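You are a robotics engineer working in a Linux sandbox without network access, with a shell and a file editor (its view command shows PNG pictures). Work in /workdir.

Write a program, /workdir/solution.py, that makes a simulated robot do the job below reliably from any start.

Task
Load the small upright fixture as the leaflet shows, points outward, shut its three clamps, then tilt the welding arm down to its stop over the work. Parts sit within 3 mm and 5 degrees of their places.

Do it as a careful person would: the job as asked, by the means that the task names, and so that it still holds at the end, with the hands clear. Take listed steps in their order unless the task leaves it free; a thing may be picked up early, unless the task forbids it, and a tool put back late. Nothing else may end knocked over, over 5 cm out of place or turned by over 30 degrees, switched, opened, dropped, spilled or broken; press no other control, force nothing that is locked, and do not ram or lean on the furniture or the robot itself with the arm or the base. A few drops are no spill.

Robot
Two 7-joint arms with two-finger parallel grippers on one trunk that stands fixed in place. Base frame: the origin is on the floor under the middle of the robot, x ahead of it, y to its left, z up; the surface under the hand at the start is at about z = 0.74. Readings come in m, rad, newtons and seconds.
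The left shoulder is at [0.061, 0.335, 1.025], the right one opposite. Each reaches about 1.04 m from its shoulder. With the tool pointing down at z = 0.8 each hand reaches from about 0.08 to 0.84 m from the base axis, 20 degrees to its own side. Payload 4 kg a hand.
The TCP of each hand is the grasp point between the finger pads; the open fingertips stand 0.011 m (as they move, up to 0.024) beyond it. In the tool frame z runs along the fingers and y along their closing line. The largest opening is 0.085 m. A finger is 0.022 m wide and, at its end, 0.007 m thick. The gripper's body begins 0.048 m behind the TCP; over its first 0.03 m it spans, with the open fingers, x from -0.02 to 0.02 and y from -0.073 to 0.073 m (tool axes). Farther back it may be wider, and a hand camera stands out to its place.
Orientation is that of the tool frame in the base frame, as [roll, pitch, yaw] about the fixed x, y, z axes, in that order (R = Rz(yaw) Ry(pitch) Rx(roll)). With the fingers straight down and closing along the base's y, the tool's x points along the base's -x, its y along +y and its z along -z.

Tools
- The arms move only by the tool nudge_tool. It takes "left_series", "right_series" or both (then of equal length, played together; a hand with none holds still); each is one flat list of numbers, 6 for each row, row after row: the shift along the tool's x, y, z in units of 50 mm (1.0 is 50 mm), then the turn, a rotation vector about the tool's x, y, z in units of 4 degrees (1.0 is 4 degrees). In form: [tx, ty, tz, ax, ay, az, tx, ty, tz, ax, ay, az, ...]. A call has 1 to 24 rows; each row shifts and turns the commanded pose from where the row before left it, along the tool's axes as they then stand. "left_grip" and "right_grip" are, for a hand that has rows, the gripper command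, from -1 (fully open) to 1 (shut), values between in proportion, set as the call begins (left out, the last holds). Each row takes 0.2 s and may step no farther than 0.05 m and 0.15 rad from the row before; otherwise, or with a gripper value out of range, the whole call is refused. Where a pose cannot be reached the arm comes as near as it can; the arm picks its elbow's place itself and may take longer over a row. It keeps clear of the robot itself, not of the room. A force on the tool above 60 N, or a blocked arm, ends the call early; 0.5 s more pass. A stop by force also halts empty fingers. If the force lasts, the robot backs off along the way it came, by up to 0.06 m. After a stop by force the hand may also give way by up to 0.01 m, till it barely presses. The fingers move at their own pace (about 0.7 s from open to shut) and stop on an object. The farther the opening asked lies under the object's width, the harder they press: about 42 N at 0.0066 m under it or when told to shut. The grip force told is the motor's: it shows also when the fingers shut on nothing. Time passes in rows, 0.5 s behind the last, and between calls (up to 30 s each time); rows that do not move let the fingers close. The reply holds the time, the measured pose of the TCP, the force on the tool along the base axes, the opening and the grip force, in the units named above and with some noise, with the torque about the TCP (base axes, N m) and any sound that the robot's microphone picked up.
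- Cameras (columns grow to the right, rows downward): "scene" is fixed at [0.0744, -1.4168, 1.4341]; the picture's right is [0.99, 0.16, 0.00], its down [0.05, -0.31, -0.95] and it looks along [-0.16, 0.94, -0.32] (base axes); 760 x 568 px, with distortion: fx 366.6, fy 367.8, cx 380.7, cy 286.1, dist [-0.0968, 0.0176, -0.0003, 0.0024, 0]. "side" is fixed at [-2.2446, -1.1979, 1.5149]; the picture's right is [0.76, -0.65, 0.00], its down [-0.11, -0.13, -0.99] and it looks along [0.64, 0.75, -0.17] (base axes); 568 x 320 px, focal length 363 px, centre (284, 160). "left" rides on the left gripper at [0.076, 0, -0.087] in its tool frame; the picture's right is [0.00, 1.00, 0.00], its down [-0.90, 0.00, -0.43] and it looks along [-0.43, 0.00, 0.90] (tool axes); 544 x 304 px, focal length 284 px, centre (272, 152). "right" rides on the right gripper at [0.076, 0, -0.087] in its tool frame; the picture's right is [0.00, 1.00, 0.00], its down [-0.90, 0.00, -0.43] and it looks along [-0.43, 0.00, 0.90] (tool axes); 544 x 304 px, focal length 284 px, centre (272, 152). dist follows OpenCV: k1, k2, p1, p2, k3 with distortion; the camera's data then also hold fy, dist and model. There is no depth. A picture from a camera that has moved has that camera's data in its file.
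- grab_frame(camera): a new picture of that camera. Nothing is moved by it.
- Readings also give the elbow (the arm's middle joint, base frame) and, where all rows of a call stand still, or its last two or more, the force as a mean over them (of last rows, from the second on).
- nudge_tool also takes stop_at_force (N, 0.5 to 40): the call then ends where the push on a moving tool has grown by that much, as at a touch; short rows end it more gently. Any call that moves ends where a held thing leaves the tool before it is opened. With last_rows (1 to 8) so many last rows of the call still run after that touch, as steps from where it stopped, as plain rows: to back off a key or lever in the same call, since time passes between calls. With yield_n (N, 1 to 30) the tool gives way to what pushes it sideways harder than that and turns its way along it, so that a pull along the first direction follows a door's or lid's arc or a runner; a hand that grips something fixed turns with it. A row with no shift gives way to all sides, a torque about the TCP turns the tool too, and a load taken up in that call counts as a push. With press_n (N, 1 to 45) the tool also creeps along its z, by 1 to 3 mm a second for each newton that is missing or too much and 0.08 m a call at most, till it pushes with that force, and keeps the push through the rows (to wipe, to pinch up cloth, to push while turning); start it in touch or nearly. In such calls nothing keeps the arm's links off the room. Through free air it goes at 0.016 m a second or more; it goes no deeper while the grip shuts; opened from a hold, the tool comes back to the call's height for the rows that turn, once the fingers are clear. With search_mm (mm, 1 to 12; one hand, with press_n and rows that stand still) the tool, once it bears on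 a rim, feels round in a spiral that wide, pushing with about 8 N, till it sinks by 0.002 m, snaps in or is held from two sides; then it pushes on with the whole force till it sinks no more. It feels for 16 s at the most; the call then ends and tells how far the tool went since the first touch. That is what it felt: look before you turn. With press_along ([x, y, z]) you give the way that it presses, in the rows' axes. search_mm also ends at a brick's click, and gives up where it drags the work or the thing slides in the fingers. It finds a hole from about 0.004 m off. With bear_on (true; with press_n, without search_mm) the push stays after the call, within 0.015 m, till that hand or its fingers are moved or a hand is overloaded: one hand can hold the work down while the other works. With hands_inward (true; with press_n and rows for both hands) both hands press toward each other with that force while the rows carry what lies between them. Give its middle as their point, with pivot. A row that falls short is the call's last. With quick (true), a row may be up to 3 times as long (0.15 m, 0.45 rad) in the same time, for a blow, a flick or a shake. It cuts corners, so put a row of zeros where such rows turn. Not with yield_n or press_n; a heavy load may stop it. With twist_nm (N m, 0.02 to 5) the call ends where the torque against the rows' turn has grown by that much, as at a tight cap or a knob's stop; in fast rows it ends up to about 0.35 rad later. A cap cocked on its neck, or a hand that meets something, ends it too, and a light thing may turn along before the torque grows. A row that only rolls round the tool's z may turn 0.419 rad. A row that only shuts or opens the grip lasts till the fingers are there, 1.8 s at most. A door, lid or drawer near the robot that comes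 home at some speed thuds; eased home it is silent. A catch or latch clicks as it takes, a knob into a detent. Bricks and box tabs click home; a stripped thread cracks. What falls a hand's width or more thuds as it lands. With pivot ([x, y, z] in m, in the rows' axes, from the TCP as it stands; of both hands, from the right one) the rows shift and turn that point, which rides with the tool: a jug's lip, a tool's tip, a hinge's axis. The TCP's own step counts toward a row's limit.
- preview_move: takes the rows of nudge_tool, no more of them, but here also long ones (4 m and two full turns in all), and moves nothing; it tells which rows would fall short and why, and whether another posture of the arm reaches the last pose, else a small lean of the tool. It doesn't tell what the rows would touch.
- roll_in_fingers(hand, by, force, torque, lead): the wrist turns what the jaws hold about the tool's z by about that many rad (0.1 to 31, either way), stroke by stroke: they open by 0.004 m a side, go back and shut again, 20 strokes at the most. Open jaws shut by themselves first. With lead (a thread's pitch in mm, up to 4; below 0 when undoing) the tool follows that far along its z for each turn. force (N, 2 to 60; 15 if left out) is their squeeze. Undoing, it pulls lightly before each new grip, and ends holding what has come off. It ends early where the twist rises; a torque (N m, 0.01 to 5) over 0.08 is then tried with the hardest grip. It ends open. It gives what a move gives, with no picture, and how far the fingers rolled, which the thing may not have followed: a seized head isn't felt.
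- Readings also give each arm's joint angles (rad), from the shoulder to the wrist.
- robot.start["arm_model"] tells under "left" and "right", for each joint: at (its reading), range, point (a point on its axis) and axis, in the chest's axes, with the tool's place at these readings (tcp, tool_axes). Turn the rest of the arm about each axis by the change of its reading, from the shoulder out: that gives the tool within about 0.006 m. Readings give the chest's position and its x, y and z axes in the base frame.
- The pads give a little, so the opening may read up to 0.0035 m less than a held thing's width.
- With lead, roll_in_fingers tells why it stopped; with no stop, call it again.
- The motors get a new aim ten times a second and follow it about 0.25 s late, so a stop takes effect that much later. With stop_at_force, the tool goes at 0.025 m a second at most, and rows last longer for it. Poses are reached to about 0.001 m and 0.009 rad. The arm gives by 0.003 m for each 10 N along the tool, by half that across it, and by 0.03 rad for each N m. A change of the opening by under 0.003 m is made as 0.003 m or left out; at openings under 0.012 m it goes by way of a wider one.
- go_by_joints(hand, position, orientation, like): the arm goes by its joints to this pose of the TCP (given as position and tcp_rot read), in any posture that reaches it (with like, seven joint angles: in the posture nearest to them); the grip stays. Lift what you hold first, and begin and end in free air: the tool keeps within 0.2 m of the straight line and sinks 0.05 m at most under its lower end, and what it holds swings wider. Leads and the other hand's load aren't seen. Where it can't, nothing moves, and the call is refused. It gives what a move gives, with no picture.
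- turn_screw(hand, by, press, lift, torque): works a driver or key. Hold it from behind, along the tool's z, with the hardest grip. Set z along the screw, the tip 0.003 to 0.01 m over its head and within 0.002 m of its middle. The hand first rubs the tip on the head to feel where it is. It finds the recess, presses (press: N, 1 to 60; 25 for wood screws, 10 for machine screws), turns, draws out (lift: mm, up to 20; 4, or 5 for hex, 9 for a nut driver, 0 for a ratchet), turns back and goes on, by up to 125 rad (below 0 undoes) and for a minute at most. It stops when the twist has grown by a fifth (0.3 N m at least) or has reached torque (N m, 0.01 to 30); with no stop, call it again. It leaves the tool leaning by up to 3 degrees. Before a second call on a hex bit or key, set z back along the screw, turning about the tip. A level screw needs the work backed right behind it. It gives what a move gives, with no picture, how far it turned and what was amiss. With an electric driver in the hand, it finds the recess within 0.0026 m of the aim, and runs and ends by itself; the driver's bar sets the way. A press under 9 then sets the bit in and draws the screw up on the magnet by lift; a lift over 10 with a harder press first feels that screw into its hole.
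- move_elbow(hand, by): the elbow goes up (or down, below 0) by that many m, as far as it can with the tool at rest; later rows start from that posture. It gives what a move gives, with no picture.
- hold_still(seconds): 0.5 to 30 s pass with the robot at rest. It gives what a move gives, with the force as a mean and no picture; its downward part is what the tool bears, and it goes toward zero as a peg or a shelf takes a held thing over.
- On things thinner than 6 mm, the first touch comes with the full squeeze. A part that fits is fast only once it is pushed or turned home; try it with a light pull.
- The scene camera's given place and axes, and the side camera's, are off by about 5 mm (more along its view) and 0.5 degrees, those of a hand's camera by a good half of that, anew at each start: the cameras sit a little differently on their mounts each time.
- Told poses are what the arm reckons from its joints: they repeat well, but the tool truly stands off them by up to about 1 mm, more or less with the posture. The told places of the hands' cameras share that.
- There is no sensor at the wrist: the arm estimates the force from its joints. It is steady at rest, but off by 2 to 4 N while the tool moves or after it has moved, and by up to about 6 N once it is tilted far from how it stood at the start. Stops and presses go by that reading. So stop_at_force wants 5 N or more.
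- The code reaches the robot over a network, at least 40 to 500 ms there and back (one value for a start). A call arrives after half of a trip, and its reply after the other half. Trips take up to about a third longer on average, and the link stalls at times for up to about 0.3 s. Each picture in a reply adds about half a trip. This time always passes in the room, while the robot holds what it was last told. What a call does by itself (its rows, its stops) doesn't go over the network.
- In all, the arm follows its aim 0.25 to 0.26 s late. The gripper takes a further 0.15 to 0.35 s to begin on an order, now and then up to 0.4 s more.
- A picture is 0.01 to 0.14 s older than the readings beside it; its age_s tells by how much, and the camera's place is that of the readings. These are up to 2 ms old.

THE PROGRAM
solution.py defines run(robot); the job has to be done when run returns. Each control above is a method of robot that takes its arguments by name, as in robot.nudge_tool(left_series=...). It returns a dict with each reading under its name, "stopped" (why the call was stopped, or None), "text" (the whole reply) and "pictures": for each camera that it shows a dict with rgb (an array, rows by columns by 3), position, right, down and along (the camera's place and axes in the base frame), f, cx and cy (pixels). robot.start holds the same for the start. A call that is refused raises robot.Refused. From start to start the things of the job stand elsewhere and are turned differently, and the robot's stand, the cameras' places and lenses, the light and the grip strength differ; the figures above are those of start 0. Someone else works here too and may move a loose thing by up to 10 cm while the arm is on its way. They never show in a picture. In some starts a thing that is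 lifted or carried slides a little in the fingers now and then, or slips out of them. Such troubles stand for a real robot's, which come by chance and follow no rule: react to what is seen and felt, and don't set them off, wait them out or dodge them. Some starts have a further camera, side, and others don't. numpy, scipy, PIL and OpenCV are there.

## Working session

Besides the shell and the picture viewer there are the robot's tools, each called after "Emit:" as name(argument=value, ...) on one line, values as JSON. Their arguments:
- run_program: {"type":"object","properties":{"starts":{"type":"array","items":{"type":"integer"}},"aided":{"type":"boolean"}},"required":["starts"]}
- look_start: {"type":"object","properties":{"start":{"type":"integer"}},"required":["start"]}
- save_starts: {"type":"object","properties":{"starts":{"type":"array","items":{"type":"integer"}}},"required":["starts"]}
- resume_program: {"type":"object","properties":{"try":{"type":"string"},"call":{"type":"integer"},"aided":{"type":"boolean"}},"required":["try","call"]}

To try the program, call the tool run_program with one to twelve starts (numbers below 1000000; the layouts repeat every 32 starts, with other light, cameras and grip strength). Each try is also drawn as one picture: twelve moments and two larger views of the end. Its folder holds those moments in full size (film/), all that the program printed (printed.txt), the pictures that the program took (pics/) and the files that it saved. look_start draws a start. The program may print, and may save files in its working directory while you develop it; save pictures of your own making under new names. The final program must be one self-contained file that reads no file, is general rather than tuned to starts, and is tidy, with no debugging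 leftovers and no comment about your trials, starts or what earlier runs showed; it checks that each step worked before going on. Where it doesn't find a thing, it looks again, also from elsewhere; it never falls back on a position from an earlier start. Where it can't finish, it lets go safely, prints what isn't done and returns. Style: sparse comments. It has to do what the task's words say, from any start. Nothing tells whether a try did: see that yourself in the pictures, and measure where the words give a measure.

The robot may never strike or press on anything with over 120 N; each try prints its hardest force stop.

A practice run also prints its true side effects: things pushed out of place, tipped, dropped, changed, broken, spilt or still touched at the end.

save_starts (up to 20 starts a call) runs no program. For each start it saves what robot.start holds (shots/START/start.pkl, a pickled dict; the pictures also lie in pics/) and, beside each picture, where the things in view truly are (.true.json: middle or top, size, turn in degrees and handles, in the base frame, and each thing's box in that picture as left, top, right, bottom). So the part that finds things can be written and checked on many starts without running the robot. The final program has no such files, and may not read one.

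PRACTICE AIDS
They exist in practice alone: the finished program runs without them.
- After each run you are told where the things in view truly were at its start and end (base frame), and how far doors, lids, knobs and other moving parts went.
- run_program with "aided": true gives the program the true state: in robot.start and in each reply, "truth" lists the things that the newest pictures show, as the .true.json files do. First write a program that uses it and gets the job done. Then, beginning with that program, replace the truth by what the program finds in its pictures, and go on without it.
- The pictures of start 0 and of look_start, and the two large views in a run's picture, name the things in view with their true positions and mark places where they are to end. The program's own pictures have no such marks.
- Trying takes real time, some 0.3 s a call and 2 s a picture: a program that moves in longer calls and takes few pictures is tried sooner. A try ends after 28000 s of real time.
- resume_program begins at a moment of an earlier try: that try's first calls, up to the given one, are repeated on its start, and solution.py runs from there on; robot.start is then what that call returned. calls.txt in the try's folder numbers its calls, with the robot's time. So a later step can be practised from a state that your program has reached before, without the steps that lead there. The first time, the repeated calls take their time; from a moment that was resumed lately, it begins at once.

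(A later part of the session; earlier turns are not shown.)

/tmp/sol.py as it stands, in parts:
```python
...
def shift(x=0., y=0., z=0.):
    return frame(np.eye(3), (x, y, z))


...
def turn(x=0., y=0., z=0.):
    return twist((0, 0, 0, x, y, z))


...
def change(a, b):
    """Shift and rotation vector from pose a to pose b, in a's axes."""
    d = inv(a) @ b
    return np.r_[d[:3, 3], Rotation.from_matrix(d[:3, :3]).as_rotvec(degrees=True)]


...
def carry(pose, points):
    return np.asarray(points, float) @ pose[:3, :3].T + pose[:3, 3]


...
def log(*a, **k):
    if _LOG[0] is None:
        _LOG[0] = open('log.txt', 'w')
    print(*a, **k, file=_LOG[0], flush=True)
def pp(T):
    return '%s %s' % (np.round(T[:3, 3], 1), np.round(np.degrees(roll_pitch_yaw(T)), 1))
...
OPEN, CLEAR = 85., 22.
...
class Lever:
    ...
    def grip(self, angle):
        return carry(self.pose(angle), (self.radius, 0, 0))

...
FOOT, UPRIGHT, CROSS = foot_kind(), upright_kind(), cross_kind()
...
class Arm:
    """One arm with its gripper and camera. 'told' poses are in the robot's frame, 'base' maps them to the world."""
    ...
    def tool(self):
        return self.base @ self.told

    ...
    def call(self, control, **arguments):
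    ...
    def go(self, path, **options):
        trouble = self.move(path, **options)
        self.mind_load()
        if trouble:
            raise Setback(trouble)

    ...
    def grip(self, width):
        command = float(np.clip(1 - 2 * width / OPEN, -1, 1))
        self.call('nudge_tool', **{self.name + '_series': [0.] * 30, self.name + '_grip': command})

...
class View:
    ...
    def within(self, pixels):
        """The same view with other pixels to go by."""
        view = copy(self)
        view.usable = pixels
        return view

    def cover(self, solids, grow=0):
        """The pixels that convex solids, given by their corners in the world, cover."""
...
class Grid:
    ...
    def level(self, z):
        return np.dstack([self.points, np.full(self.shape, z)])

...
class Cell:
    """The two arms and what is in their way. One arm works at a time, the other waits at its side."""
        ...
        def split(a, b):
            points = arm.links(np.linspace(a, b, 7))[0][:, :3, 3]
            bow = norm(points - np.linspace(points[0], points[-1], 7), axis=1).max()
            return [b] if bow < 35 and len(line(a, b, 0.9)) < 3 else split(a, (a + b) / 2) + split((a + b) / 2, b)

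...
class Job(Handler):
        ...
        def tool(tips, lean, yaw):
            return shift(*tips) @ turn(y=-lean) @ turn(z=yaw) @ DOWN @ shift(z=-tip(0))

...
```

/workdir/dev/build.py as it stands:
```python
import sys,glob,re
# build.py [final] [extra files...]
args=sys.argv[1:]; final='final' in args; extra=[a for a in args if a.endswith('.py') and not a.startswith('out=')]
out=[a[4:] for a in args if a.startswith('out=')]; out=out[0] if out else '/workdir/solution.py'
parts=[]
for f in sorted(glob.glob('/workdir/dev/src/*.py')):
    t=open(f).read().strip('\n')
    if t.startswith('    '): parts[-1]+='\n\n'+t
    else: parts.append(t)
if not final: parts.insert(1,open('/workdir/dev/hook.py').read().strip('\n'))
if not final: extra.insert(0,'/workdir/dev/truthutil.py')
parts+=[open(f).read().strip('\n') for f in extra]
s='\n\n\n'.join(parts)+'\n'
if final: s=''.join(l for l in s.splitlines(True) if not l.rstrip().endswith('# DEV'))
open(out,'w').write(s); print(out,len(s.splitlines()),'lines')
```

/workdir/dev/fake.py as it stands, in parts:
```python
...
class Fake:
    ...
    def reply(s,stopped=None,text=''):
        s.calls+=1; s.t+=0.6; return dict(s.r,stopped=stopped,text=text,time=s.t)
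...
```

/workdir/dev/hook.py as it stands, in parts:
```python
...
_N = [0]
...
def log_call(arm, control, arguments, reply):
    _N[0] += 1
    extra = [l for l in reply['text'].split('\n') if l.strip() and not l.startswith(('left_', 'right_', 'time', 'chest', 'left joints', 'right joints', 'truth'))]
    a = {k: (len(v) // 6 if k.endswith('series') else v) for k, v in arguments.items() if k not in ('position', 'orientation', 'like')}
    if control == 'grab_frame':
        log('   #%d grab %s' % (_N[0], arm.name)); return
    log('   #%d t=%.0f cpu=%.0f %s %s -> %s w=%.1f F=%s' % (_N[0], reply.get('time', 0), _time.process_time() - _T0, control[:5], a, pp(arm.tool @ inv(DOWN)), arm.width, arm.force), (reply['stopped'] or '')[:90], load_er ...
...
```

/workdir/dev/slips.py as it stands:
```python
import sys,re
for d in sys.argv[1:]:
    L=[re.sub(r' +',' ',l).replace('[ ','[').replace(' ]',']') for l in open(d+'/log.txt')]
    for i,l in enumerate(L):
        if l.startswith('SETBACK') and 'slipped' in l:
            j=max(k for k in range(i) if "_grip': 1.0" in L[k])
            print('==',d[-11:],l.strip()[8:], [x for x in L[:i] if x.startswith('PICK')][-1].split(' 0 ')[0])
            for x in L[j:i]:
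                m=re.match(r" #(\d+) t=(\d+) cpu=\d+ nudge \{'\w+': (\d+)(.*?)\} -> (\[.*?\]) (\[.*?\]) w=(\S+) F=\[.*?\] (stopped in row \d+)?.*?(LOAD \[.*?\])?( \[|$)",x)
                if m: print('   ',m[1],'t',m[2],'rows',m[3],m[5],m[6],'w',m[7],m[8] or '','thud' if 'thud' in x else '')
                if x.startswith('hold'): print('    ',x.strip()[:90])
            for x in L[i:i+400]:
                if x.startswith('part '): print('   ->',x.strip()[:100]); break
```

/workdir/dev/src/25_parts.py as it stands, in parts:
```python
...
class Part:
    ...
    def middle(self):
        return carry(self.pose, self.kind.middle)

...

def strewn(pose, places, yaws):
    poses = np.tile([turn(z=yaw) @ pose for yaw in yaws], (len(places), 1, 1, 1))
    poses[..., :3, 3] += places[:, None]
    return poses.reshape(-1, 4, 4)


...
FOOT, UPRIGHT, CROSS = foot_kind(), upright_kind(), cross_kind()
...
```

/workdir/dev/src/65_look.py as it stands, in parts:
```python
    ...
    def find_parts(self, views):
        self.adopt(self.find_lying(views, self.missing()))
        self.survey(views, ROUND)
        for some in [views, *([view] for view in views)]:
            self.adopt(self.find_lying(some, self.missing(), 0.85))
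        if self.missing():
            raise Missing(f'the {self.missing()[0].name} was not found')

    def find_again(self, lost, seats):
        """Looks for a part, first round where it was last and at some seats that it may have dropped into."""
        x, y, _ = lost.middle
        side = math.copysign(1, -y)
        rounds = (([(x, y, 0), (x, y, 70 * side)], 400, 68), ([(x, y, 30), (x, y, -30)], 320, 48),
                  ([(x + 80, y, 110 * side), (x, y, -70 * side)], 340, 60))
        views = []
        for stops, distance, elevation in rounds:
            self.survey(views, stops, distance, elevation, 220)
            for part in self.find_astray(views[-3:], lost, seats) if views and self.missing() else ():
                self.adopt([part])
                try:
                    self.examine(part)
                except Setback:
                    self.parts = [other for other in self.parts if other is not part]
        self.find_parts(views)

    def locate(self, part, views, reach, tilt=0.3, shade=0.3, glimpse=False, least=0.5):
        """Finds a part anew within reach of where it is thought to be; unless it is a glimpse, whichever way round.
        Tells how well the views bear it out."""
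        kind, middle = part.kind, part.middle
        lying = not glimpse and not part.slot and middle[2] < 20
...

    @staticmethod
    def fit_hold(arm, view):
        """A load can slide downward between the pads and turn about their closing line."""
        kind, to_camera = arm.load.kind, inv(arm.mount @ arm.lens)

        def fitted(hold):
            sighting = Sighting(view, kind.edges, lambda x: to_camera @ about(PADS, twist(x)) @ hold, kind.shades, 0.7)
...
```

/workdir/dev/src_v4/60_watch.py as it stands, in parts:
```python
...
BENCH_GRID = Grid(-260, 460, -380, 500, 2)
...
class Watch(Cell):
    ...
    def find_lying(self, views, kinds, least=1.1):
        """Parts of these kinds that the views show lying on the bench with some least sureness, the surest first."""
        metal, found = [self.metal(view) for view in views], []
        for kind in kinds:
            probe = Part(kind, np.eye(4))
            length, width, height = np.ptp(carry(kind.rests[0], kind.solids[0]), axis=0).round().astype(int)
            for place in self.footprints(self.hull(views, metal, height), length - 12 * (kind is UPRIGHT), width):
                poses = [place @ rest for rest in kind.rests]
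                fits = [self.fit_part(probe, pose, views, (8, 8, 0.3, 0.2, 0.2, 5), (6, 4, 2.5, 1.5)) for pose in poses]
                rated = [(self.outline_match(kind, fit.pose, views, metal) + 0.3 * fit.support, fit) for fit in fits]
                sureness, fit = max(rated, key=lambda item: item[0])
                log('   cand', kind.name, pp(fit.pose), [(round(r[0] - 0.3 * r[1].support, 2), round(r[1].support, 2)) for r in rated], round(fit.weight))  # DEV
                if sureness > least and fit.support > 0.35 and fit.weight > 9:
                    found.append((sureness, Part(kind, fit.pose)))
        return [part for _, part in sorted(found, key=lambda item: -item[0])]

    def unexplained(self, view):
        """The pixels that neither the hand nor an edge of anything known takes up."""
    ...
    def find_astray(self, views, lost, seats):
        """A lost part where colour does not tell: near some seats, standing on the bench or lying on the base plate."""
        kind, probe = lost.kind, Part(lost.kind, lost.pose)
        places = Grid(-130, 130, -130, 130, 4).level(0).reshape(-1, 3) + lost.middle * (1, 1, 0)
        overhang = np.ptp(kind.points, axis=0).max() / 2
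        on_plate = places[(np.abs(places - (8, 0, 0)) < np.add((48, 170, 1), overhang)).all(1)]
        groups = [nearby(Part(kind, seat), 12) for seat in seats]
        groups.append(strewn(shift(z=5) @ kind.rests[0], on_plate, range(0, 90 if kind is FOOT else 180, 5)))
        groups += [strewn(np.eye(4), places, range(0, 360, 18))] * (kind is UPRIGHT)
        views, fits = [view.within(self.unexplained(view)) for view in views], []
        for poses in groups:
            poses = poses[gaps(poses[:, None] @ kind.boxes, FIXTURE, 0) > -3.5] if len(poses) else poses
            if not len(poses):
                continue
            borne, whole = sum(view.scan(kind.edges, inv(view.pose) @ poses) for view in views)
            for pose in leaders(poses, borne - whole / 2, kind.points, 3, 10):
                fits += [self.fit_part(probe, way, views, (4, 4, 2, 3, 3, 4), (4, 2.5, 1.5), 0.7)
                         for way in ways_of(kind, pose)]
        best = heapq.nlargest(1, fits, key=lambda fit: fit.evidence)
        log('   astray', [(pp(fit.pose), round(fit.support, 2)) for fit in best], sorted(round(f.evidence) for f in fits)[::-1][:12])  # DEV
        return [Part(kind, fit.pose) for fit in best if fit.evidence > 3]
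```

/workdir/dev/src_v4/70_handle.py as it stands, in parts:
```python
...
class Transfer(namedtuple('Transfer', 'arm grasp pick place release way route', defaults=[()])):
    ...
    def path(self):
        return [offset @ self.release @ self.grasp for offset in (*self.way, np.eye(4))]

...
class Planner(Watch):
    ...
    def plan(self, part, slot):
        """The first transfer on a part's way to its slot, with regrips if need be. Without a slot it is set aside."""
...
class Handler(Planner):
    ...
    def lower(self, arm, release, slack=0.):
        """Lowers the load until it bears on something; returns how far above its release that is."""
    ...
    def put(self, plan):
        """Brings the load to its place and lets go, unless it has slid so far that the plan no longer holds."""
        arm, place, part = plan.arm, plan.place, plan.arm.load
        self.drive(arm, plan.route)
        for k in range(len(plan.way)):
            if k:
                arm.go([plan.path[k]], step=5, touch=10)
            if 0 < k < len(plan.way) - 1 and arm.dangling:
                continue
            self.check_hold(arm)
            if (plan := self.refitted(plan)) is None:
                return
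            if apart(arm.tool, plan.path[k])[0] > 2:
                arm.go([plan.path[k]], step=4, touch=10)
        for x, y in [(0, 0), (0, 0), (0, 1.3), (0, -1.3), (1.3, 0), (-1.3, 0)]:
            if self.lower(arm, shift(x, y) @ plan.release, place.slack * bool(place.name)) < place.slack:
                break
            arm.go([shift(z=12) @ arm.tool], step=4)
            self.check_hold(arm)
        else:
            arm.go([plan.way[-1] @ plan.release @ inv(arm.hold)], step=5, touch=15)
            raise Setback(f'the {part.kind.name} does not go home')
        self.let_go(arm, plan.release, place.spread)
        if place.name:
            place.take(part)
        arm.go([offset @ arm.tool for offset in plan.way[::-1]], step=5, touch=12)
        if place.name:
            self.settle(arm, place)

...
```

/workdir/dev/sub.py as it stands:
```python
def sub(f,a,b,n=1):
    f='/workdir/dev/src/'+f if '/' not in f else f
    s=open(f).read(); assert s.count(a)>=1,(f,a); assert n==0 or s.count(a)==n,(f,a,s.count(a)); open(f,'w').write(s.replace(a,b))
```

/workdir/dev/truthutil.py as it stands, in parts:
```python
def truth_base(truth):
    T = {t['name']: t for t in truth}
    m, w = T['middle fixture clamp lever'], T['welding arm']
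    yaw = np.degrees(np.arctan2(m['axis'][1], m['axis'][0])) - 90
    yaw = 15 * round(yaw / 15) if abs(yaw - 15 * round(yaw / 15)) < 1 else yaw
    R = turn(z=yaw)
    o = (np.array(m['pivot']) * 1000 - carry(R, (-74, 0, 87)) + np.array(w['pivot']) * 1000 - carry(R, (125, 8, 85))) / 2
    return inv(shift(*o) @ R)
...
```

```bash
cd /workdir; cat > dev/heights.py <<'EOF'
import sys,re,numpy as np
from collections import defaultdict
tot=defaultdict(lambda: np.zeros(6)); n=0
for d in sys.argv[1:]:
    n+=1; kind=None; last=None
    for l in open(d+'/log.txt'):
        if l.startswith('PUT'): kind=l.split()[2] if l.split()[1]!='cross' else 'cross'
        m=re.match(r" +#(\d+) t=(\d+) cpu=\d+ .*?-> \[(.*?)\] \[.*?\] w=(\S+)",l)
        if m:
            t=float(m[2]); p=np.array(m[3].split(),float)
            if 'LOAD' in l and last is not None and kind:
                z=(p[2]+last[1][2])/2; k=np.searchsorted([60,90,130,180,240],z)
                tot[kind][k]+=t-last[0]
            last=(t,p)
for k,v in tot.items(): print(k,(v/n).round(1))
EOF
python dev/heights.py runs/01[7-9]_* runs/023_start{79,80,81,82,83,84,97,98,99,100}; python dev/slips.py runs/01[6-9]_* runs/023_* 2>/dev/null | grep -E "^==|w [0-9]\.[0-9] |w 1[0-3]\.|->" | awk '/^==/{printf "\n%s %s ", $2,$4; next} /->/{printf " => %s", substr($0,12,60); next} {printf "%s", $0}' | sed -E 's/ +/ /g; s/t [0-9]+ rows [0-9]+//; s/stopped in row [0-9]+//' | cut -c1-170
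```

```text
foot [21.1 56.3  1.7  1.9  0.7  0. ]
upright [ 9.5  5.7 16.8 26.4 79.3  0. ]
cross [ 5.7  4.3  6.5  9.  11.   5.1]

016_start18 foot 76  [-89.3 -156.7 69.2] [0.4 39.8 -104.9] w 0.0  => foot [-65.5 -175.3 0.] [-0. -0. 78.1] ERR [2.5 -0.3 -4. 1.1 
016_start19 upright 267  [-92.4 78. 199.8] [-0.4 -0.2 -0.] w 8.3  => upright [-87.9 86.6 -0.3] [-0.4 0.4 0.7] ERR [0.7 0.2 -0.4 1
016_start32 upright 373  [-47.1 251.8 197.9] [-0.4 -0.1 -59.6] w 11.2  => upright [-53.1 248.9 12.5] [90. -0. -61.8] ERR [-1.1 -0.5 0.
016_start35 foot 93  [-8.7 -243.5 69.4] [-0.2 -0. 89.8] w 0.0  => foot [23.9 -240.8 -0.] [0. 0. 8.7] ERR [-0.1 0.2 -0. -0.3 0.
016_start35 foot 120  [-95.9 -115. 166.4] [0.1 21.1 180.] w 0.0  thud => foot [-100. -122.8 -0.] [-0. 0. 0.3] ERR [-0. 0.2 -0. 0.3 0.
/016_start4 upright 246  [-95.2 189.5 198.1] [0.3 -0.1 0.] w 10.4  => upright [-85.4 193.9 0.] [0. -0. -172.9] ERR [0.7 0. -0.1 -0
017_start40 foot 123  [-106.3 -226.2 48.] [0.3 44.9 111.3] w 0.0  => foot [-103.9 -236.6 0.] [0. -0. 21.7] ERR [0.4 0.1 0. -0.3 0
017_start40 upright 309  [-73. 264.1 65.4] [-10.7 7.8 48.6] w 0.0  => upright [-131.9 175.8 12.5] [18.7 90. 76.4] ERR [-0.5 0.3 0.
018_start50 foot 72  [-29. -235.2 71.5] [-0.1 21.9 -105.7] w 0.0  => foot [-7.8 -237.2 -0.] [-0. 0. 73.9] ERR [0.2 -0.2 -0. -0.1 
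018_start50 upright 204  [-130.3 104.4 198.] [1. 0. -0.2] w 10.9  => upright [17.7 117.3 12.5] [-90. 0. 92.4] ERR [45.9 2.4 -79.5
018_start52 foot 75  [155.7 -203.6 71.2] [0.5 10.8 -150.4] w 0.0  => foot [164.5 -198.7 -0.] [0. 0. 34.4] ERR [-0.5 0.3 -0. 0.4 0
018_start66 upright 206  [133.5 196. 196.7] [0.3 0.1 2.6] w 11.3 207 t 428 rows 24 [10.3 231.1 197.6] [-0.1 0.3 0.4] w 3.1 208 t 433 rows 24 [-96.6 184.6 198.3] [-0. 0.2 
019_start66 foot 113  [-41.6 -223.9 67.] [-0.2 -0.2 44.1] w 0.0  => foot [-41.4 -223.4 -0.] [0. 0. 43.9] ERR [1.1 -0.4 -0. -0.1 
019_start66 upright 204  [107. 207.3 65.7] [10.9 -4.1 164.4] w 0.0  => upright [-2.4 222.6 12.5] [69.2 90. 59.6] ERR [-0.3 1.3 0.5 
019_start69 foot 115  [-108.9 -166.3 67.3] [-0.1 45. 141.3] w 0.0  => foot [-95.8 -195.3 -0.] [-0. 0. 41.1] ERR [0.2 -0.3 -0. -0.9
019_start69 upright 215  [108.7 238.6 197.3] [0.1 -0.4 90.] w 0.0  => upright [54.1 442.4 12.5] [90. -0. 11.4] ERR [-0.8 1.3 0.5 -
019_start69 upright 294  [-20.3 259.6 201.1] [0.4 -28.2 88.3] w 4.8  => upright [-20.3 284. 0.9] [0. 0.2 -87.3] ERR [0.7 0.7 0.8 2.7
019_start75 foot 81  [47.1 -181.9 237.3] [0.1 44.7 180.] w 0.0  thud => foot [78.1 -198.4 0.] [-0. 0. 0.5] ERR [1.1 -0.4 0. -0.5 0.]
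019_start75 foot 194  [-78.2 -160.3 109.3] [0. 24.9 180.] w 0.0  => foot [-71.4 -167.6 0.] [-0. 0. -0.] ERR [0.6 0.4 0. -0. 0.]
23_start100 upright 324  [-66.7 230.4 197.2] [0.3 -0.7 -38.4] w 0.0  => upright [90.8 182.8 14.9] [89.2 4.5 -102.7] ERR [-4.9 5.9 0.
23_start100 upright 369  [4.1 238.4 182.] [-18. -43.6 -73.5] w 0.0  => upright [-70.2 310.3 12.5] [-27.6 -90. 173.5] ERR [-1.2 0.7 
023_start80 upright 166  [102.8 195.6 71.5] [-0. 14.8 -10.5] w 0.0  => upright [-7.3 216.8 12.5] [69.7 90. 59.2] ERR [-0.9 1.1 0.5 
023_start80 upright 247  [86. 209.2 200.5] [-0.2 -0.1 60.9] w 6.8  => upright [97.1 202.9 1.5] [-0. 0. -119.4] ERR [0.1 0.9 1.4 -0
023_start82 foot 73  [109.7 -204.7 50.1] [0.1 22. -105.5] w 7.6 => foot [125. -202.5 0.] [-0. -0. 73.4] ERR [0. 0.5 0. -0.6 0.]
023_start98 foot 139  [150.5 -240.2 69.8] [0.7 1. -29.7] w 0.0  => foot [152.1 -216. -0.] [0. -0. 60.] ERR [0.6 -1. -0. 1. 0.]
023_start99 foot 98  [-97.2 54.3 237.9] [0. 45.7 -135.] w 0.0  thud
```

```bash
cd /workdir; cat dev/tastray.py | head -40; cat dev/off.py | head -30; sed -n 125,160p dev/src/10_geom.py
```

```text
# tastray.py run shot,shot:kind:x:y[:dx:dy] : forget any part of that kind near x,y and look for it there
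import sys; sys.path.insert(0,'/workdir/dev')
from show import *
run=sys.argv[1]; r,shots=open_run(run)
if len(sys.argv)==2:
    print(' '.join('%d:%s'%(k,s['tag'].replace(' ','_')[:9]) for k,s in enumerate(shots))); sys.exit()
for a in sys.argv[2:]:
    ks,kn,x,y,*d=a.split(':'); ks=[int(k) for k in ks.split(',')]; kind=dict(f=FOOT,u=UPRIGHT,c=CROSS)[kn]
    sol._LOG[0]=open('/dev/null','w'); views=[]
    for k in ks:
        j,arm,v=restore(r,shots[k]); j.register(v); views.append(v)
    gone=[p for p in j.parts if p.kind is kind and norm(p.middle[:2]-(float(x),float(y)))<40]; j.parts=[p for p in j.parts if p not in gone]
    print(a,[pp(p.pose) for p in gone]); sol._LOG[0]=sys.stdout
    lost=Part(kind,shift(*map(float,d))@shift(float(x),float(y))@kind.rests[0]); t=time.time()
    f=j.find_astray(views,lost,[lost.pose]+[s.pose for s in j.slots if s.kind is kind and not any(s.holds(q.pose) for q in j.parts)])
    print('  ->',[pp(q.pose) for q in f],'%.0fs'%(time.time()-t))
import sys,subprocess,pickle,json,time,glob
import os
if not os.environ.get('NOBUILD'): subprocess.run([sys.executable,'/workdir/dev/build.py','out=/tmp/sol.py'],stdout=subprocess.DEVNULL)
sys.path.insert(0,'/tmp')
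from sol import *
import sol
sol._LOG[0]=sys.stdout
class R:
    class Refused(Exception): pass
def load_start(s):
    r=R(); r.start=pickle.load(open(f'/workdir/shots/{s}/start.pkl','rb'))
    T={}
    for c in ('scene','right','left','side'):
        try:
            for t in json.load(open(f'/workdir/shots/{s}/pics/000_{c}.true.json'))['things']: T[t['name']+str(t['centre'])]=t
        except FileNotFoundError: pass
    r.truth=list(T.values()); return r
def draw(view,items,sc=2,g=0.7,rgb=None):
    im=cv2.resize((255*(rgb[...,::-1]/255.)**g).astype(np.uint8),None,fx=sc,fy=sc,interpolation=cv2.INTER_CUBIC)
    for edges,pose,bl,col,*oh in items:
        P,_,_=view.edge_samples(edges,inv(view.pose)@pose,inv(pose)@bl)
        for u,v in (view.project(carry(inv(view.pose)@pose,P))+.5)*sc-.5: cv2.circle(im,(int(round(u)),int(round(v))),1,col,-1)
    return im[::-1,::-1].copy()
def mont(ims,cols,out='/tmp/a.png'):
    h=max(i.shape[0] for i in ims);w=max(i.shape[1] for i in ims); rows=(len(ims)+cols-1)//cols
    M=np.zeros((rows*h,cols*w,3),np.uint8)
    for k,i in enumerate(ims): M[k//cols*h:k//cols*h+i.shape[0],k%cols*w:k%cols*w+i.shape[1]]=i
    cv2.imwrite(out,M)
    rods[..., 3, 3] = 1
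    return rods


def gaps(boxes, others, reach):
    """For each row of boxes, its least separation from the others, capped at reach."""
    flat = boxes.reshape(-1, 4, 4)
    size, other_size = np.abs(flat[:, :3, :3]).sum(2) + reach, np.abs(others[:, :3, :3]).sum(2)
    near = np.ones((len(flat), len(others)), bool)
    for k in range(3):
        near &= np.abs(flat[:, k, 3, None] - others[:, k, 3]) < size[:, k, None] + other_size[:, k]
    i, j = np.nonzero(near)
    a, b = flat[i, :3, :3], others[j, :3, :3]
    u, v = unit(a.transpose(0, 2, 1)), unit(b.transpose(0, 2, 1))
    axes = unit(np.concatenate([u, v, np.cross(u[:, :, None], v[:, None]).reshape(-1, 9, 3) + 1e-7], 1))
    between = np.abs(axes @ (flat[i, :3, 3:] - others[j, :3, 3:]))[..., 0]
    least = np.full(len(flat), float(reach))
    np.minimum.at(least, i, (between - np.abs(axes @ a).sum(2) - np.abs(axes @ b).sum(2)).max(1))
    return least.reshape(len(boxes), -1).min(1)


def lowest(boxes):
    """For each row of boxes, the height of its lowest corner."""
    return (boxes[..., 2, 3] - np.abs(boxes[..., 2, :3]).sum(-1)).min(-1)


def hidden(points, eye, boxes, skin=0.8):
    """Which points the boxes, shrunk by skin, hide from the eye."""
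    to_cube = inv(boxes)
    start = np.einsum('bij,pj->pbi', to_cube[:, :3, :3], points) + to_cube[:, :3, 3]
    ray = to_cube[:, :3, :3] @ eye + to_cube[:, :3, 3] - start + 1e-9
    half = np.maximum(1 - skin / norm(boxes[:, :3, :3], axis=1), 0.2)
    a, b = (-half - start) / ray, (half - start) / ray
    return (np.minimum(a, b).max(2).clip(0, None) < np.maximum(a, b).min(2).clip(None, 1)).any(1)
```

```bash
cd /workdir; export OMP_NUM_THREADS=1 OPENBLAS_NUM_THREADS=1; cat > /tmp/e.py <<'EOF'
import sys; sys.path.insert(0,'/workdir/dev')
from sub import sub
sub('25_parts.py','''def strewn(pose, places, yaws):''','''def propped(kind, place):
    """The poses of a part that lies about at a place with one side raised on something."""
    ways, step, tilts = ((0, 22, 45, 67), 90, (11, 22, 33, 44)) if kind is FOOT else ((0,), 180, (5, 10, 15, 20))
    places, yaws = Grid(-16, 17, -16, 17, 4).level(0).reshape(-1, 3), np.add.outer(range(0, 360, step), (-6, 0, 6))
    poses = [turn(z=-way) @ turn(y=tilt) @ turn(z=way) @ rest for way in ways for tilt in tilts for rest in kind.rests]
    return place @ np.concatenate([strewn(shift(z=-carry(pose, kind.points)[:, 2].min()) @ pose, places, yaws.ravel())
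                                   for pose in poses])


def strewn(pose, places, yaws):''')
sub('60_watch.py','''    @staticmethod
    def footprints(hull, length, width, count=6):
        """The best places for a rectangle of metal with bench around it."""
        cell, size = BENCH_GRID.cell, 580
        found = []
''','''    def footprints(self, views, metal, kind, count=6):
        """The best places for a rectangle of metal, as large as a lying part, with bench around it."""
        length, width, height = np.ptp(carry(kind.rests[0], kind.solids[0]), axis=0).round().astype(int)
        hull, length = self.hull(views, metal, height), length - 12 * (kind is UPRIGHT)
        cell, size, found = BENCH_GRID.cell, 580, []
''')
sub('60_watch.py','''            length, width, height = np.ptp(carry(kind.rests[0], kind.solids[0]), axis=0).round().astype(int)
            for place in self.footprints(self.hull(views, metal, height), length - 12 * (kind is UPRIGHT), width):
''','''            for place in self.footprints(views, metal, kind):
''')
sub('60_watch.py','''        """A lost part where colour does not tell: near some seats, standing on the bench or lying on the base plate."""''',
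'''        """A lost part by its edges: near some seats, standing on the bench, lying on the base plate or propped up."""''')
sub('60_watch.py','''        views, fits = [view.within(self.unexplained(view)) for view in views], []
''','''        others = [carry(part.pose, solid) for part in self.parts for solid in part.kind.solids]
        metal = [self.metal(view) * ~view.cover(others, 2) for view in views]
        groups += [propped(kind, place) for place in self.footprints(views, metal, kind, 2)]
        views, fits = [view.within(self.unexplained(view)) for view in views], []
''')
sub('70_handle.py','''            if self.lower(arm, shift(x, y) @ plan.release, place.slack * bool(place.name)) < place.slack:
                break
            arm.go(''','''            height = self.lower(arm, shift(x, y) @ plan.release, place.slack * bool(place.name))
            if height < place.slack:
                break
            if not place.name:  # it bears on the bench, so it has slid that far
                arm.hold = inv(arm.tool) @ shift(z=-height) @ part.pose
            arm.go(''')
sub('65_look.py','''                    self.parts = [other for other in self.parts if other is not part]
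        self.find_parts(views)
''','''                    self.parts = [other for other in self.parts if other is not part]
        try:
            self.find_parts(views)
        except Missing:  # it may lie where it has pushed another away
            self.parts = [part for part in self.parts if part.slot or part.middle[2] > 15]
            self.find_parts(views)
''')
sub('/workdir/dev/truthutil.py','''    m, w = T['middle fixture clamp lever'], T['welding arm']
''','''    _SEEN.update({k: t for k, t in T.items() if k not in _SEEN}); T = _SEEN
    if 'middle fixture clamp lever' not in T or 'welding arm' not in T: return np.eye(4)
    m, w = T['middle fixture clamp lever'], T['welding arm']
''')
sub('/workdir/dev/truthutil.py','def truth_base(truth):','_SEEN = {}\ndef truth_base(truth):')
sub('/workdir/dev/hook.py','''    _N[0] += 1
''','''    _N[0] += 1
    if reply.get('truth'): truth_base(reply['truth'])
''')
EOF
python /tmp/e.py; timeout 500 python dev/tastray.py runs/023_start99 14,15:f:-85:60 15,16,17:f:-85:60 14:f:-85:60 17:f:-85:60 2>&1 | cut -c1-200
```

```text
14,15:f:-85:60 []
   astray [('[-82.1 170.4  13.5] [ 10.9  21.2 -46. ]', 0.84)] [23, 15, 12, 1, 0, -1, -2, -4, -5, -10, -11, -12]
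  -> ['[-82.1 170.4  13.5] [ 10.9  21.2 -46. ]'] 2s
15,16,17:f:-85:60 []
   astray [('[-82.5 170.6  14.5] [ 15.9  18.6 -45.8]', 0.85)] [38, 37, 6, -2, -2, -3, -4, -4, -7, -16, -17, -21]
  -> ['[-82.5 170.6  14.5] [ 15.9  18.6 -45.8]'] 3s
14:f:-85:60 []
   astray [('[-81.9 171.   13.1] [ 16.1  16.1 -46.7]', 0.96)] [15, 11, 10, 0, -1, -2, -4, -4, -5, -5, -6, -6]
  -> ['[-81.9 171.   13.1] [ 16.1  16.1 -46.7]'] 1s
17:f:-85:60 []
   astray [('[-82.1 170.3  13.6] [ 15.8  17.9 -45.6]', 0.95)] [21, 13, 1, 0, -1, -2, -2, -3, -4, -5, -7, -7]
  -> ['[-82.1 170.3  13.6] [ 15.8  17.9 -45.6]'] 1s
```

```bash
cd /workdir; cat > dev/tdrop.py <<'EOF'
_RND = [None]; _DROPS = [0]; _ON = [False]
_play = Arm.play
def _stress_play(self, poses, **options):
    if _RND[0] is None:
        _RND[0] = np.random.default_rng(int(self.robot.start['pictures']['left']['rgb'].sum()))
    if self.load is None or not _ON[0] or _DROPS[0] >= 7:
        return _play(self, poses, **options)
    rate = {FOOT: 1 / 90, UPRIGHT: 1 / 220, CROSS: 1 / 70}[self.load.kind]
    if self.load.kind is FOOT and self.tool[2, 3] < 80 and (self.base @ poses[-1])[2, 3] < 80: rate /= 2
    hits = np.flatnonzero(_RND[0].random(len(poses)) < rate)
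    if not len(hits):
        return _play(self, poses, **options)
    k = hits[0]
    if k and (trouble := _play(self, poses[:k], **options)): return trouble
    if self.slipped: return None
    _DROPS[0] += 1
    part = self.load
    path = [self.aim, *poses[k:k + 4]]
    rows = [change(a, b) / (50, 50, 50, 4, 4, 4) for a, b in zip(path, path[1:])] + [np.zeros(6)] * 2
    log('DROP', part.kind.name, pp(part.pose))
    self.call('nudge_tool', **{self.name + '_series': np.ravel(rows).tolist(), self.name + '_grip': 1 - 2 * (part.kind.width + 5) / OPEN})
    self.aim = self.told
    self.grip(0)
    return None
Arm.play = _stress_play
_drive = Cell.drive
def _stress_drive(self, arm, poses):
    _ON[0] = True
    try: return _drive(self, arm, poses)
    finally: _ON[0] = False
Cell.drive = _stress_drive
_to_do = Job.to_do
Job.to_do = lambda self: [s for s in _to_do(self) if s[0].startswith(('load', 'find', 'check the loaded'))]
_print = print
def print(*a, **k):
    s = ' '.join(map(str, a))
    if 'slipped out' not in s and 'not where' not in s: _print(s[:110].replace('The fixture is loaded and clamped, the welding arm is down.', 'OK drops=%d' % _DROPS[0]))
EOF
python dev/build.py dev/tdrop.py
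```

```text
/workdir/solution.py 2445 lines
```

Emit:
run_program(starts=[101,102,103,104,105,106,107,108,109,110], aided=true)

```text
start 101: the program ran to its end; ended at 991 s after 413 calls; force stops 0; side effects: none; picture: runs/024_start101/film.png
truly, at the start (base frame, m): spigot foot middle [0.377, -0.251, 0.751], turned -27.0 degrees; pointed upright middle [0.497, 0.128, 0.752], turned -90.0 degrees; spigot foot middle [0.675, -0.32, 0.751], turned -111.0 degrees; pointed upright middle [0.439, 0.215, 0.752], turned -92.0 degrees; short cross tube middle [0.381, -0.011, 0.75], turned -99.0 degrees; right fixture clamp lever middle [0.445, -0.229, 0.892], turned to 98.0 degrees (shut 0.0, open 98.0); left fixture clamp lever middle [0.445, 0.039, 0.892], turned to 98.0 degrees (shut 0.0, open 98.0); right fixture clamp plunger middle [0.486, -0.213, 0.892], slid to 0.0121 (shut -0.001, open 0.014); left fixture clamp plunger middle [0.486, 0.023, 0.892], slid to 0.0121 (shut -0.001, open 0.014); middle fixture clamp lever middle [0.426, -0.095, 0.862], turned to 98.0 degrees (shut 0.0, open 98.0); welding arm middle [0.609, -0.087, 0.932], turned to 0.0 degrees (shut 0.0, open 50.0); middle fixture clamp plunger middle [0.442, -0.095, 0.822], slid to 0.0121 (shut -0.001, open 0.014); clamp bridge middle [0.465, 0.288, 0.748], turned -90.0 degrees; star nut middle [0.585, 0.28, 0.751], turned -90.0 degrees; clamp bridge middle [0.465, 0.345, 0.748], turned -90.0 degrees; star nut middle [0.585, 0.345, 0.751], turned -90.0 degrees
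truly, at the end (base frame, m): spigot foot middle [0.485, -0.171, 0.781], turned 0.0 degrees; pointed upright middle [0.484, -0.171, 0.868], turned 90.0 degrees; spigot foot middle [0.485, -0.02, 0.781], turned -90.0 degrees; pointed upright middle [0.484, -0.02, 0.868], turned -90.0 degrees; short cross tube middle [0.474, -0.095, 0.82], turned -86.0 degrees
truly, parts that move: right fixture clamp lever turns from 0 (shut) to 98 (open) degrees: 98 at the start, 98 to 98 on the way, 98 at the end; left fixture clamp lever turns from 0 (shut) to 98 (open) degrees: 98 at the start, 98 to 98 on the way, 98 at the end; right fixture clamp plunger slides from -1 (shut) to 14 (open) mm: 12.1 at the start, 12.1 to 12.1 on the way, 12.1 at the end; left fixture clamp plunger slides from -1 (shut) to 14 (open) mm: 12.1 at the start, 12.1 to 12.1 on the way, 12.1 at the end; middle fixture clamp lever turns from 0 (shut) to 98 (open) degrees: 98 at the start, 98 to 98 on the way, 98 at the end; welding arm turns from 0 (shut) to 50 (open) degrees: 0 at the start, 0 to 0 on the way, 0 at the end; middle fixture clamp plunger slides from -1 (shut) to 14 (open) mm: 12.1 at the start, 12.1 to 12.2 on the way, 12.1 at the end
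cpu=101 hold_ {'seconds': 0.5} -> [-82.8 -33.  179.4] [  0.3 -26.9  24.6] w=84.7 F=[ 1.3 -0.8  0
   #402 grab left
   shot 59 examine cross tube
register [-0.29 -0.12  0.03  0.03  0.04  0.13] 520 0.83
   searched 27
   route (0.37, 0.0, 4) 0.23
   #403 t=965 cpu=102 nudge {'left_series': 10} -> [-83.   34.1 179.6] [ -0.1 -26.6 -25. ] w=84.7 F=[0.6 0.1 0
   #404 t=967 cpu=102 hold_ {'seconds': 0.5} -> [-83.   34.  179.4] [ -0.1 -26.6 -24.8] w=84.7 F=[0.6 0.1 0.3]
   #405 grab left
   shot 60 examine cross tube
register [-0.26 -0.28 -0.06  0.03  0.02 -0.1 ] 514 0.79
locate cross tube [-0.09  0.41  0.64 -0.07 -1.86  3.94] 0.86 101 [35, 34, 31, 23, 33, 32, 33, 8, 36, 35, 34] 0
[-10.7   0.2  79.6] [-0.1 -1.9  3.9] ERR [ 0.3  0.2 -0.4 -0.1  0. ]
slot again cross tube [-9.06  0.24  0.64] 4.354396321600742
   searched 1854
   route (2.53, 0.98, 7) 0.39
   #406 t=974 cpu=103 nudge {'left_series': 22} -> [-162.6  -54.8  232.6] [  0.3 -30.   19.9] w=84.7 F=[0.  0.
   #407 t=976 cpu=103 hold_ {'seconds': 0.5} -> [-162.5  -54.8  233. ] [  0.2 -30.   19.9] w=84.7 F=[0.  0.9 1
   #408 grab left
   shot 61 check
register [-0.1  -0.4  -0.15  0.03  0.03  0.03] 438 0.74
   searched 189
   route (0.81, 0.0, 4) 0.21
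   #409 t=979 cpu=104 nudge {'left_series': 7} -> [-162.1   56.8  233.8] [  0.3 -29.8 -20.4] w=84.7 F=[-0.  -0
   #410 t=980 cpu=104 hold_ {'seconds': 0.5} -> [-162.1   56.6  233.5] [  0.4 -29.7 -20.3] w=84.7 F=[-0.1 -1. 
   #411 grab left
   shot 62 check
register [ 0.05 -0.34 -0.3   0.07 -0.02 -0.02] 409 0.75
locate cross tube [ 2.38  0.47 -2.25  0.94 -0.34  1.49] 0.9 97 [36, 32, 32, 35, 34, 36, 39, 29, 31, 30, 30] 0
[-8.3  0.9 77.5] [ 0.8 -2.2  5.4] ERR [ 2.7  0.9 -2.5  1.5  0. ]
slot cross tube [-6.65  0.88 -1.54] 5.916704964726833
locate upright [-1.51  0.6   1.22  0.1   0.4  -0.8 ] 0.88 154 [59, 48, 41, 40, 51, 51, 18, 31, 36, 41, 46] 0
[-1.9 75.8 36. ] [0.2 0.4 2.7] ERR [-0.2  0.5 -0.1  2.7  0. ]
slot left upright [-1.2   0.26  1.19] 2.704463994328813
locate upright [ 2.09  0.61  1.02  0.39 -0.68 -3.95] 0.82 149 [31, 46, 47, 38, 33, 29, 46, 46, 27, 47, 28] 0
[ -3.  -76.5  35.8] [  0.4  -0.6 179.7] ERR [-1.1  0.2 -0.3 -0.3  0. ]
slot right upright [-2.07 -0.65  1.  ] 0.7987674851562337
   searched 454
   route (4.3, 1.47, 6) 1.42
   #412 t=989 cpu=106 nudge {'left_series': 24} -> [-236.1  689.8  436.1] [-2.1 -2.3 28. ] w=84.7 F=[-1.1 -0.5
   #413 t=990 cpu=106 nudge {'left_series': 4} -> [-254.   776.3  459.6] [-0.2  0.1 34.8] w=84.7 F=[-0.3  0.3 
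OK drops=2

start 102: the program ran to its end; ended at 1251 s after 548 calls; force stops 0; side effects: none; picture: runs/024_start102/film.png
truly, at the start (base frame, m): spigot foot middle [0.622, -0.158, 0.751], turned 115.0 degrees; pointed upright middle [0.48, 0.215, 0.752], turned -99.0 degrees; spigot foot middle [0.385, -0.1, 0.751], turned 46.0 degrees; pointed upright middle [0.453, 0.319, 0.752], turned -104.0 degrees; short cross tube middle [0.387, 0.097, 0.75], turned 127.0 degrees; left fixture clamp lever middle [0.445, 0.139, 0.892], turned to 98.0 degrees (shut 0.0, open 98.0); left fixture clamp plunger middle [0.486, 0.123, 0.892], slid to 0.0121 (shut -0.001, open 0.014); right fixture clamp lever middle [0.445, -0.129, 0.892], turned to 98.0 degrees (shut 0.0, open 98.0); right fixture clamp plunger middle [0.486, -0.112, 0.892], slid to 0.0121 (shut -0.001, open 0.014); middle fixture clamp lever middle [0.426, 0.005, 0.862], turned to 98.0 degrees (shut 0.0, open 98.0); welding arm middle [0.609, 0.013, 0.932], turned to 0.0 degrees (shut 0.0, open 50.0); middle fixture clamp plunger middle [0.442, 0.005, 0.822], slid to 0.0121 (shut -0.001, open 0.014); clamp bridge middle [0.465, 0.388, 0.748], turned -90.0 degrees; star nut middle [0.585, 0.38, 0.751], turned -90.0 degrees; clamp bridge middle [0.465, 0.445, 0.748], turned -90.0 degrees; star nut middle [0.585, 0.445, 0.751], turned -90.0 degrees
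truly, at the end (base frame, m): spigot foot middle [0.485, 0.081, 0.781], turned 180.0 degrees; pointed upright middle [0.485, -0.07, 0.868], turned 91.0 degrees; spigot foot middle [0.485, -0.07, 0.781], turned 0.0 degrees; pointed upright middle [0.484, 0.08, 0.868], turned -90.0 degrees; short cross tube middle [0.457, -0.002, 0.835], turned 105.0 degrees
truly, parts that move: left fixture clamp lever turns from 0 (shut) to 98 (open) degrees: 98 at the start, 98 to 98 on the way, 98 at the end; left fixture clamp plunger slides from -1 (shut) to 14 (open) mm: 12.1 at the start, 12.1 to 12.1 on the way, 12.1 at the end; right fixture clamp lever turns from 0 (shut) to 98 (open) degrees: 98 at the start, 98 to 98 on the way, 98 at the end; right fixture clamp plunger slides from -1 (shut) to 14 (open) mm: 12.1 at the start, 12.1 to 12.1 on the way, 12.1 at the end; middle fixture clamp lever turns from 0 (shut) to 98 (open) degrees: 98 at the start, 98 to 98 on the way, 98 at the end; welding arm turns from 0 (shut) to 50 (open) degrees: 0 at the start, 0 to 0 on the way, 0 at the end; middle fixture clamp plunger slides from -1 (shut) to 14 (open) mm: 12.1 at the start, 12.1 to 12.1 on the way, 12.1 at the end
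  
   #531 t=1192 cpu=222 nudge {'left_series': 10} -> [-110.9 -113.4  266.1] [-0.1 -4.  79.9] w=85.1 F=[-0.1 -0.
   #532 t=1192 cpu=222 hold_ {'seconds': 0.5} -> [-110.6 -113.3  266. ] [ 0.  -4.1 79.8] w=85.1 F=[-0.4  0.1  
   #533 grab left
   shot 92 survey
register [-0.03 -0.62  0.55  0.02  0.05  0.08] 380 0.83
   searched 18
   route (1.03, 0.0, 9) 0.61
   #534 t=1200 cpu=224 nudge {'left_series': 24} -> [-110.7  113.2  264.9] [  0.1  -4.3 -80.4] w=85.1 F=[-1.6 
   #535 t=1200 cpu=224 nudge {'left_series': 1} -> [-110.2  113.5  265.2] [  0.1  -4.2 -80.2] w=85.1 F=[-1.7  
   #536 t=1202 cpu=224 hold_ {'seconds': 0.5} -> [-110.2  113.5  265.2] [  0.1  -4.3 -80.2] w=85.1 F=[-1.8  0.
   #537 grab left
   shot 93 survey
register [-0.03  0.26  0.66 -0.09  0.   -0.1 ] 383 0.81
   searched 28
   route (1.14, 0.0, 7) 0.47
   #538 t=1208 cpu=226 nudge {'left_series': 19} -> [  91.3 -150.6  221. ] [ -0.1 -20.9  -0.4] w=85.1 F=[-2.9 
   #539 t=1209 cpu=226 hold_ {'seconds': 0.5} -> [  91.2 -150.7  220.9] [ -0.1 -20.9  -0.4] w=85.1 F=[-3.   2.
   #540 grab left
   shot 94 survey
register [ 0.22 -0.21  0.39  0.02 -0.13 -0.06] 69 0.83
   searched 79
   route (1.71, 0.0, 3) 0.77
   #541 t=1215 cpu=228 nudge {'left_series': 20} -> [-174.8  300.   263.6] [-0.6 -4.3 -0. ] w=85.1 F=[-0.8  1.
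   #542 t=1216 cpu=228 hold_ {'seconds': 0.5} -> [-174.6  299.9  263.7] [-0.5 -4.1  0.1] w=85.1 F=[-0.6  1.2  
   #543 grab left
   shot 95 survey
register [-0.01 -0.07  0.07  0.    0.   -0.  ] 170 0.78
   searched 54
   route (1.45, 0.0, 2) 0.61
   #544 t=1223 cpu=230 nudge {'left_series': 18} -> [-176.1 -219.8  264.1] [ 0.2 -3.7 -0.1] w=85.1 F=[-2.1  1.
   #545 t=1224 cpu=230 hold_ {'seconds': 0.5} -> [-176.2 -219.8  264.7] [ 0.2 -3.7 -0.1] w=85.1 F=[-2.3  1.7  
   #546 grab left
   shot 96 survey
register [-0.29 -0.29  0.13  0.03 -0.02 -0.06] 236 0.88
   cand cross tube [-75.4  64.2  10. ] [   0.    -0.  -153.5] [(0.52, 0.46)] 25
   cand cross tube [349.1  90.7  10. ] [  -0.   -0. -178.] [(0.7, 0.0)] 0
   cand cross tube [291.8 468.9  10. ] [  -0.   -0. -178.] [(0.64, 0.0)] 0
the cross tube was not found
GIVING UP the cross tube was not found
   searched 459
   route (4.62, 1.22, 4) 1.53
   #547 t=1248 cpu=249 nudge {'left_series': 24} -> [-111.   418.4  346.7] [-0.1  0.1 34.7] w=85.1 F=[-0.6  0.
   #548 t=1251 cpu=249 nudge {'left_series': 11} -> [-254.5  674.   461.6] [-0.1  0.  35.1] w=85.1 F=[-1.5  0.
Not done: find the cross tube, load the cross tube, check the loaded parts.

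start 103: the program ran to its end; ended at 1311 s after 542 calls; force stops 0; side effects: none; picture: runs/024_start103/film.png
truly, at the start (base frame, m): spigot foot middle [0.264, -0.021, 0.751], turned -35.0 degrees; pointed upright middle [0.349, 0.196, 0.752], turned -92.0 degrees; spigot foot middle [0.3, -0.126, 0.751], turned -163.0 degrees; pointed upright middle [0.395, 0.26, 0.752], turned -100.0 degrees; short cross tube middle [0.282, 0.089, 0.75], turned 60.0 degrees; left fixture clamp lever middle [0.345, 0.089, 0.892], turned to 98.0 degrees (shut 0.0, open 98.0); left fixture clamp plunger middle [0.386, 0.073, 0.892], slid to 0.0121 (shut -0.001, open 0.014); welding arm middle [0.509, -0.037, 0.932], turned to 0.0 degrees (shut 0.0, open 50.0); right fixture clamp plunger middle [0.386, -0.162, 0.892], slid to 0.0121 (shut -0.001, open 0.014); right fixture clamp lever middle [0.345, -0.179, 0.892], turned to 98.0 degrees (shut 0.0, open 98.0); middle fixture clamp lever middle [0.326, -0.045, 0.862], turned to 98.0 degrees (shut 0.0, open 98.0); middle fixture clamp plunger middle [0.342, -0.045, 0.822], slid to 0.0121 (shut -0.001, open 0.014); star nut middle [0.485, 0.33, 0.751], turned -90.0 degrees; clamp bridge middle [0.365, 0.338, 0.748], turned -90.0 degrees; clamp bridge middle [0.365, 0.395, 0.748], turned -90.0 degrees; star nut middle [0.485, 0.395, 0.751], turned -90.0 degrees
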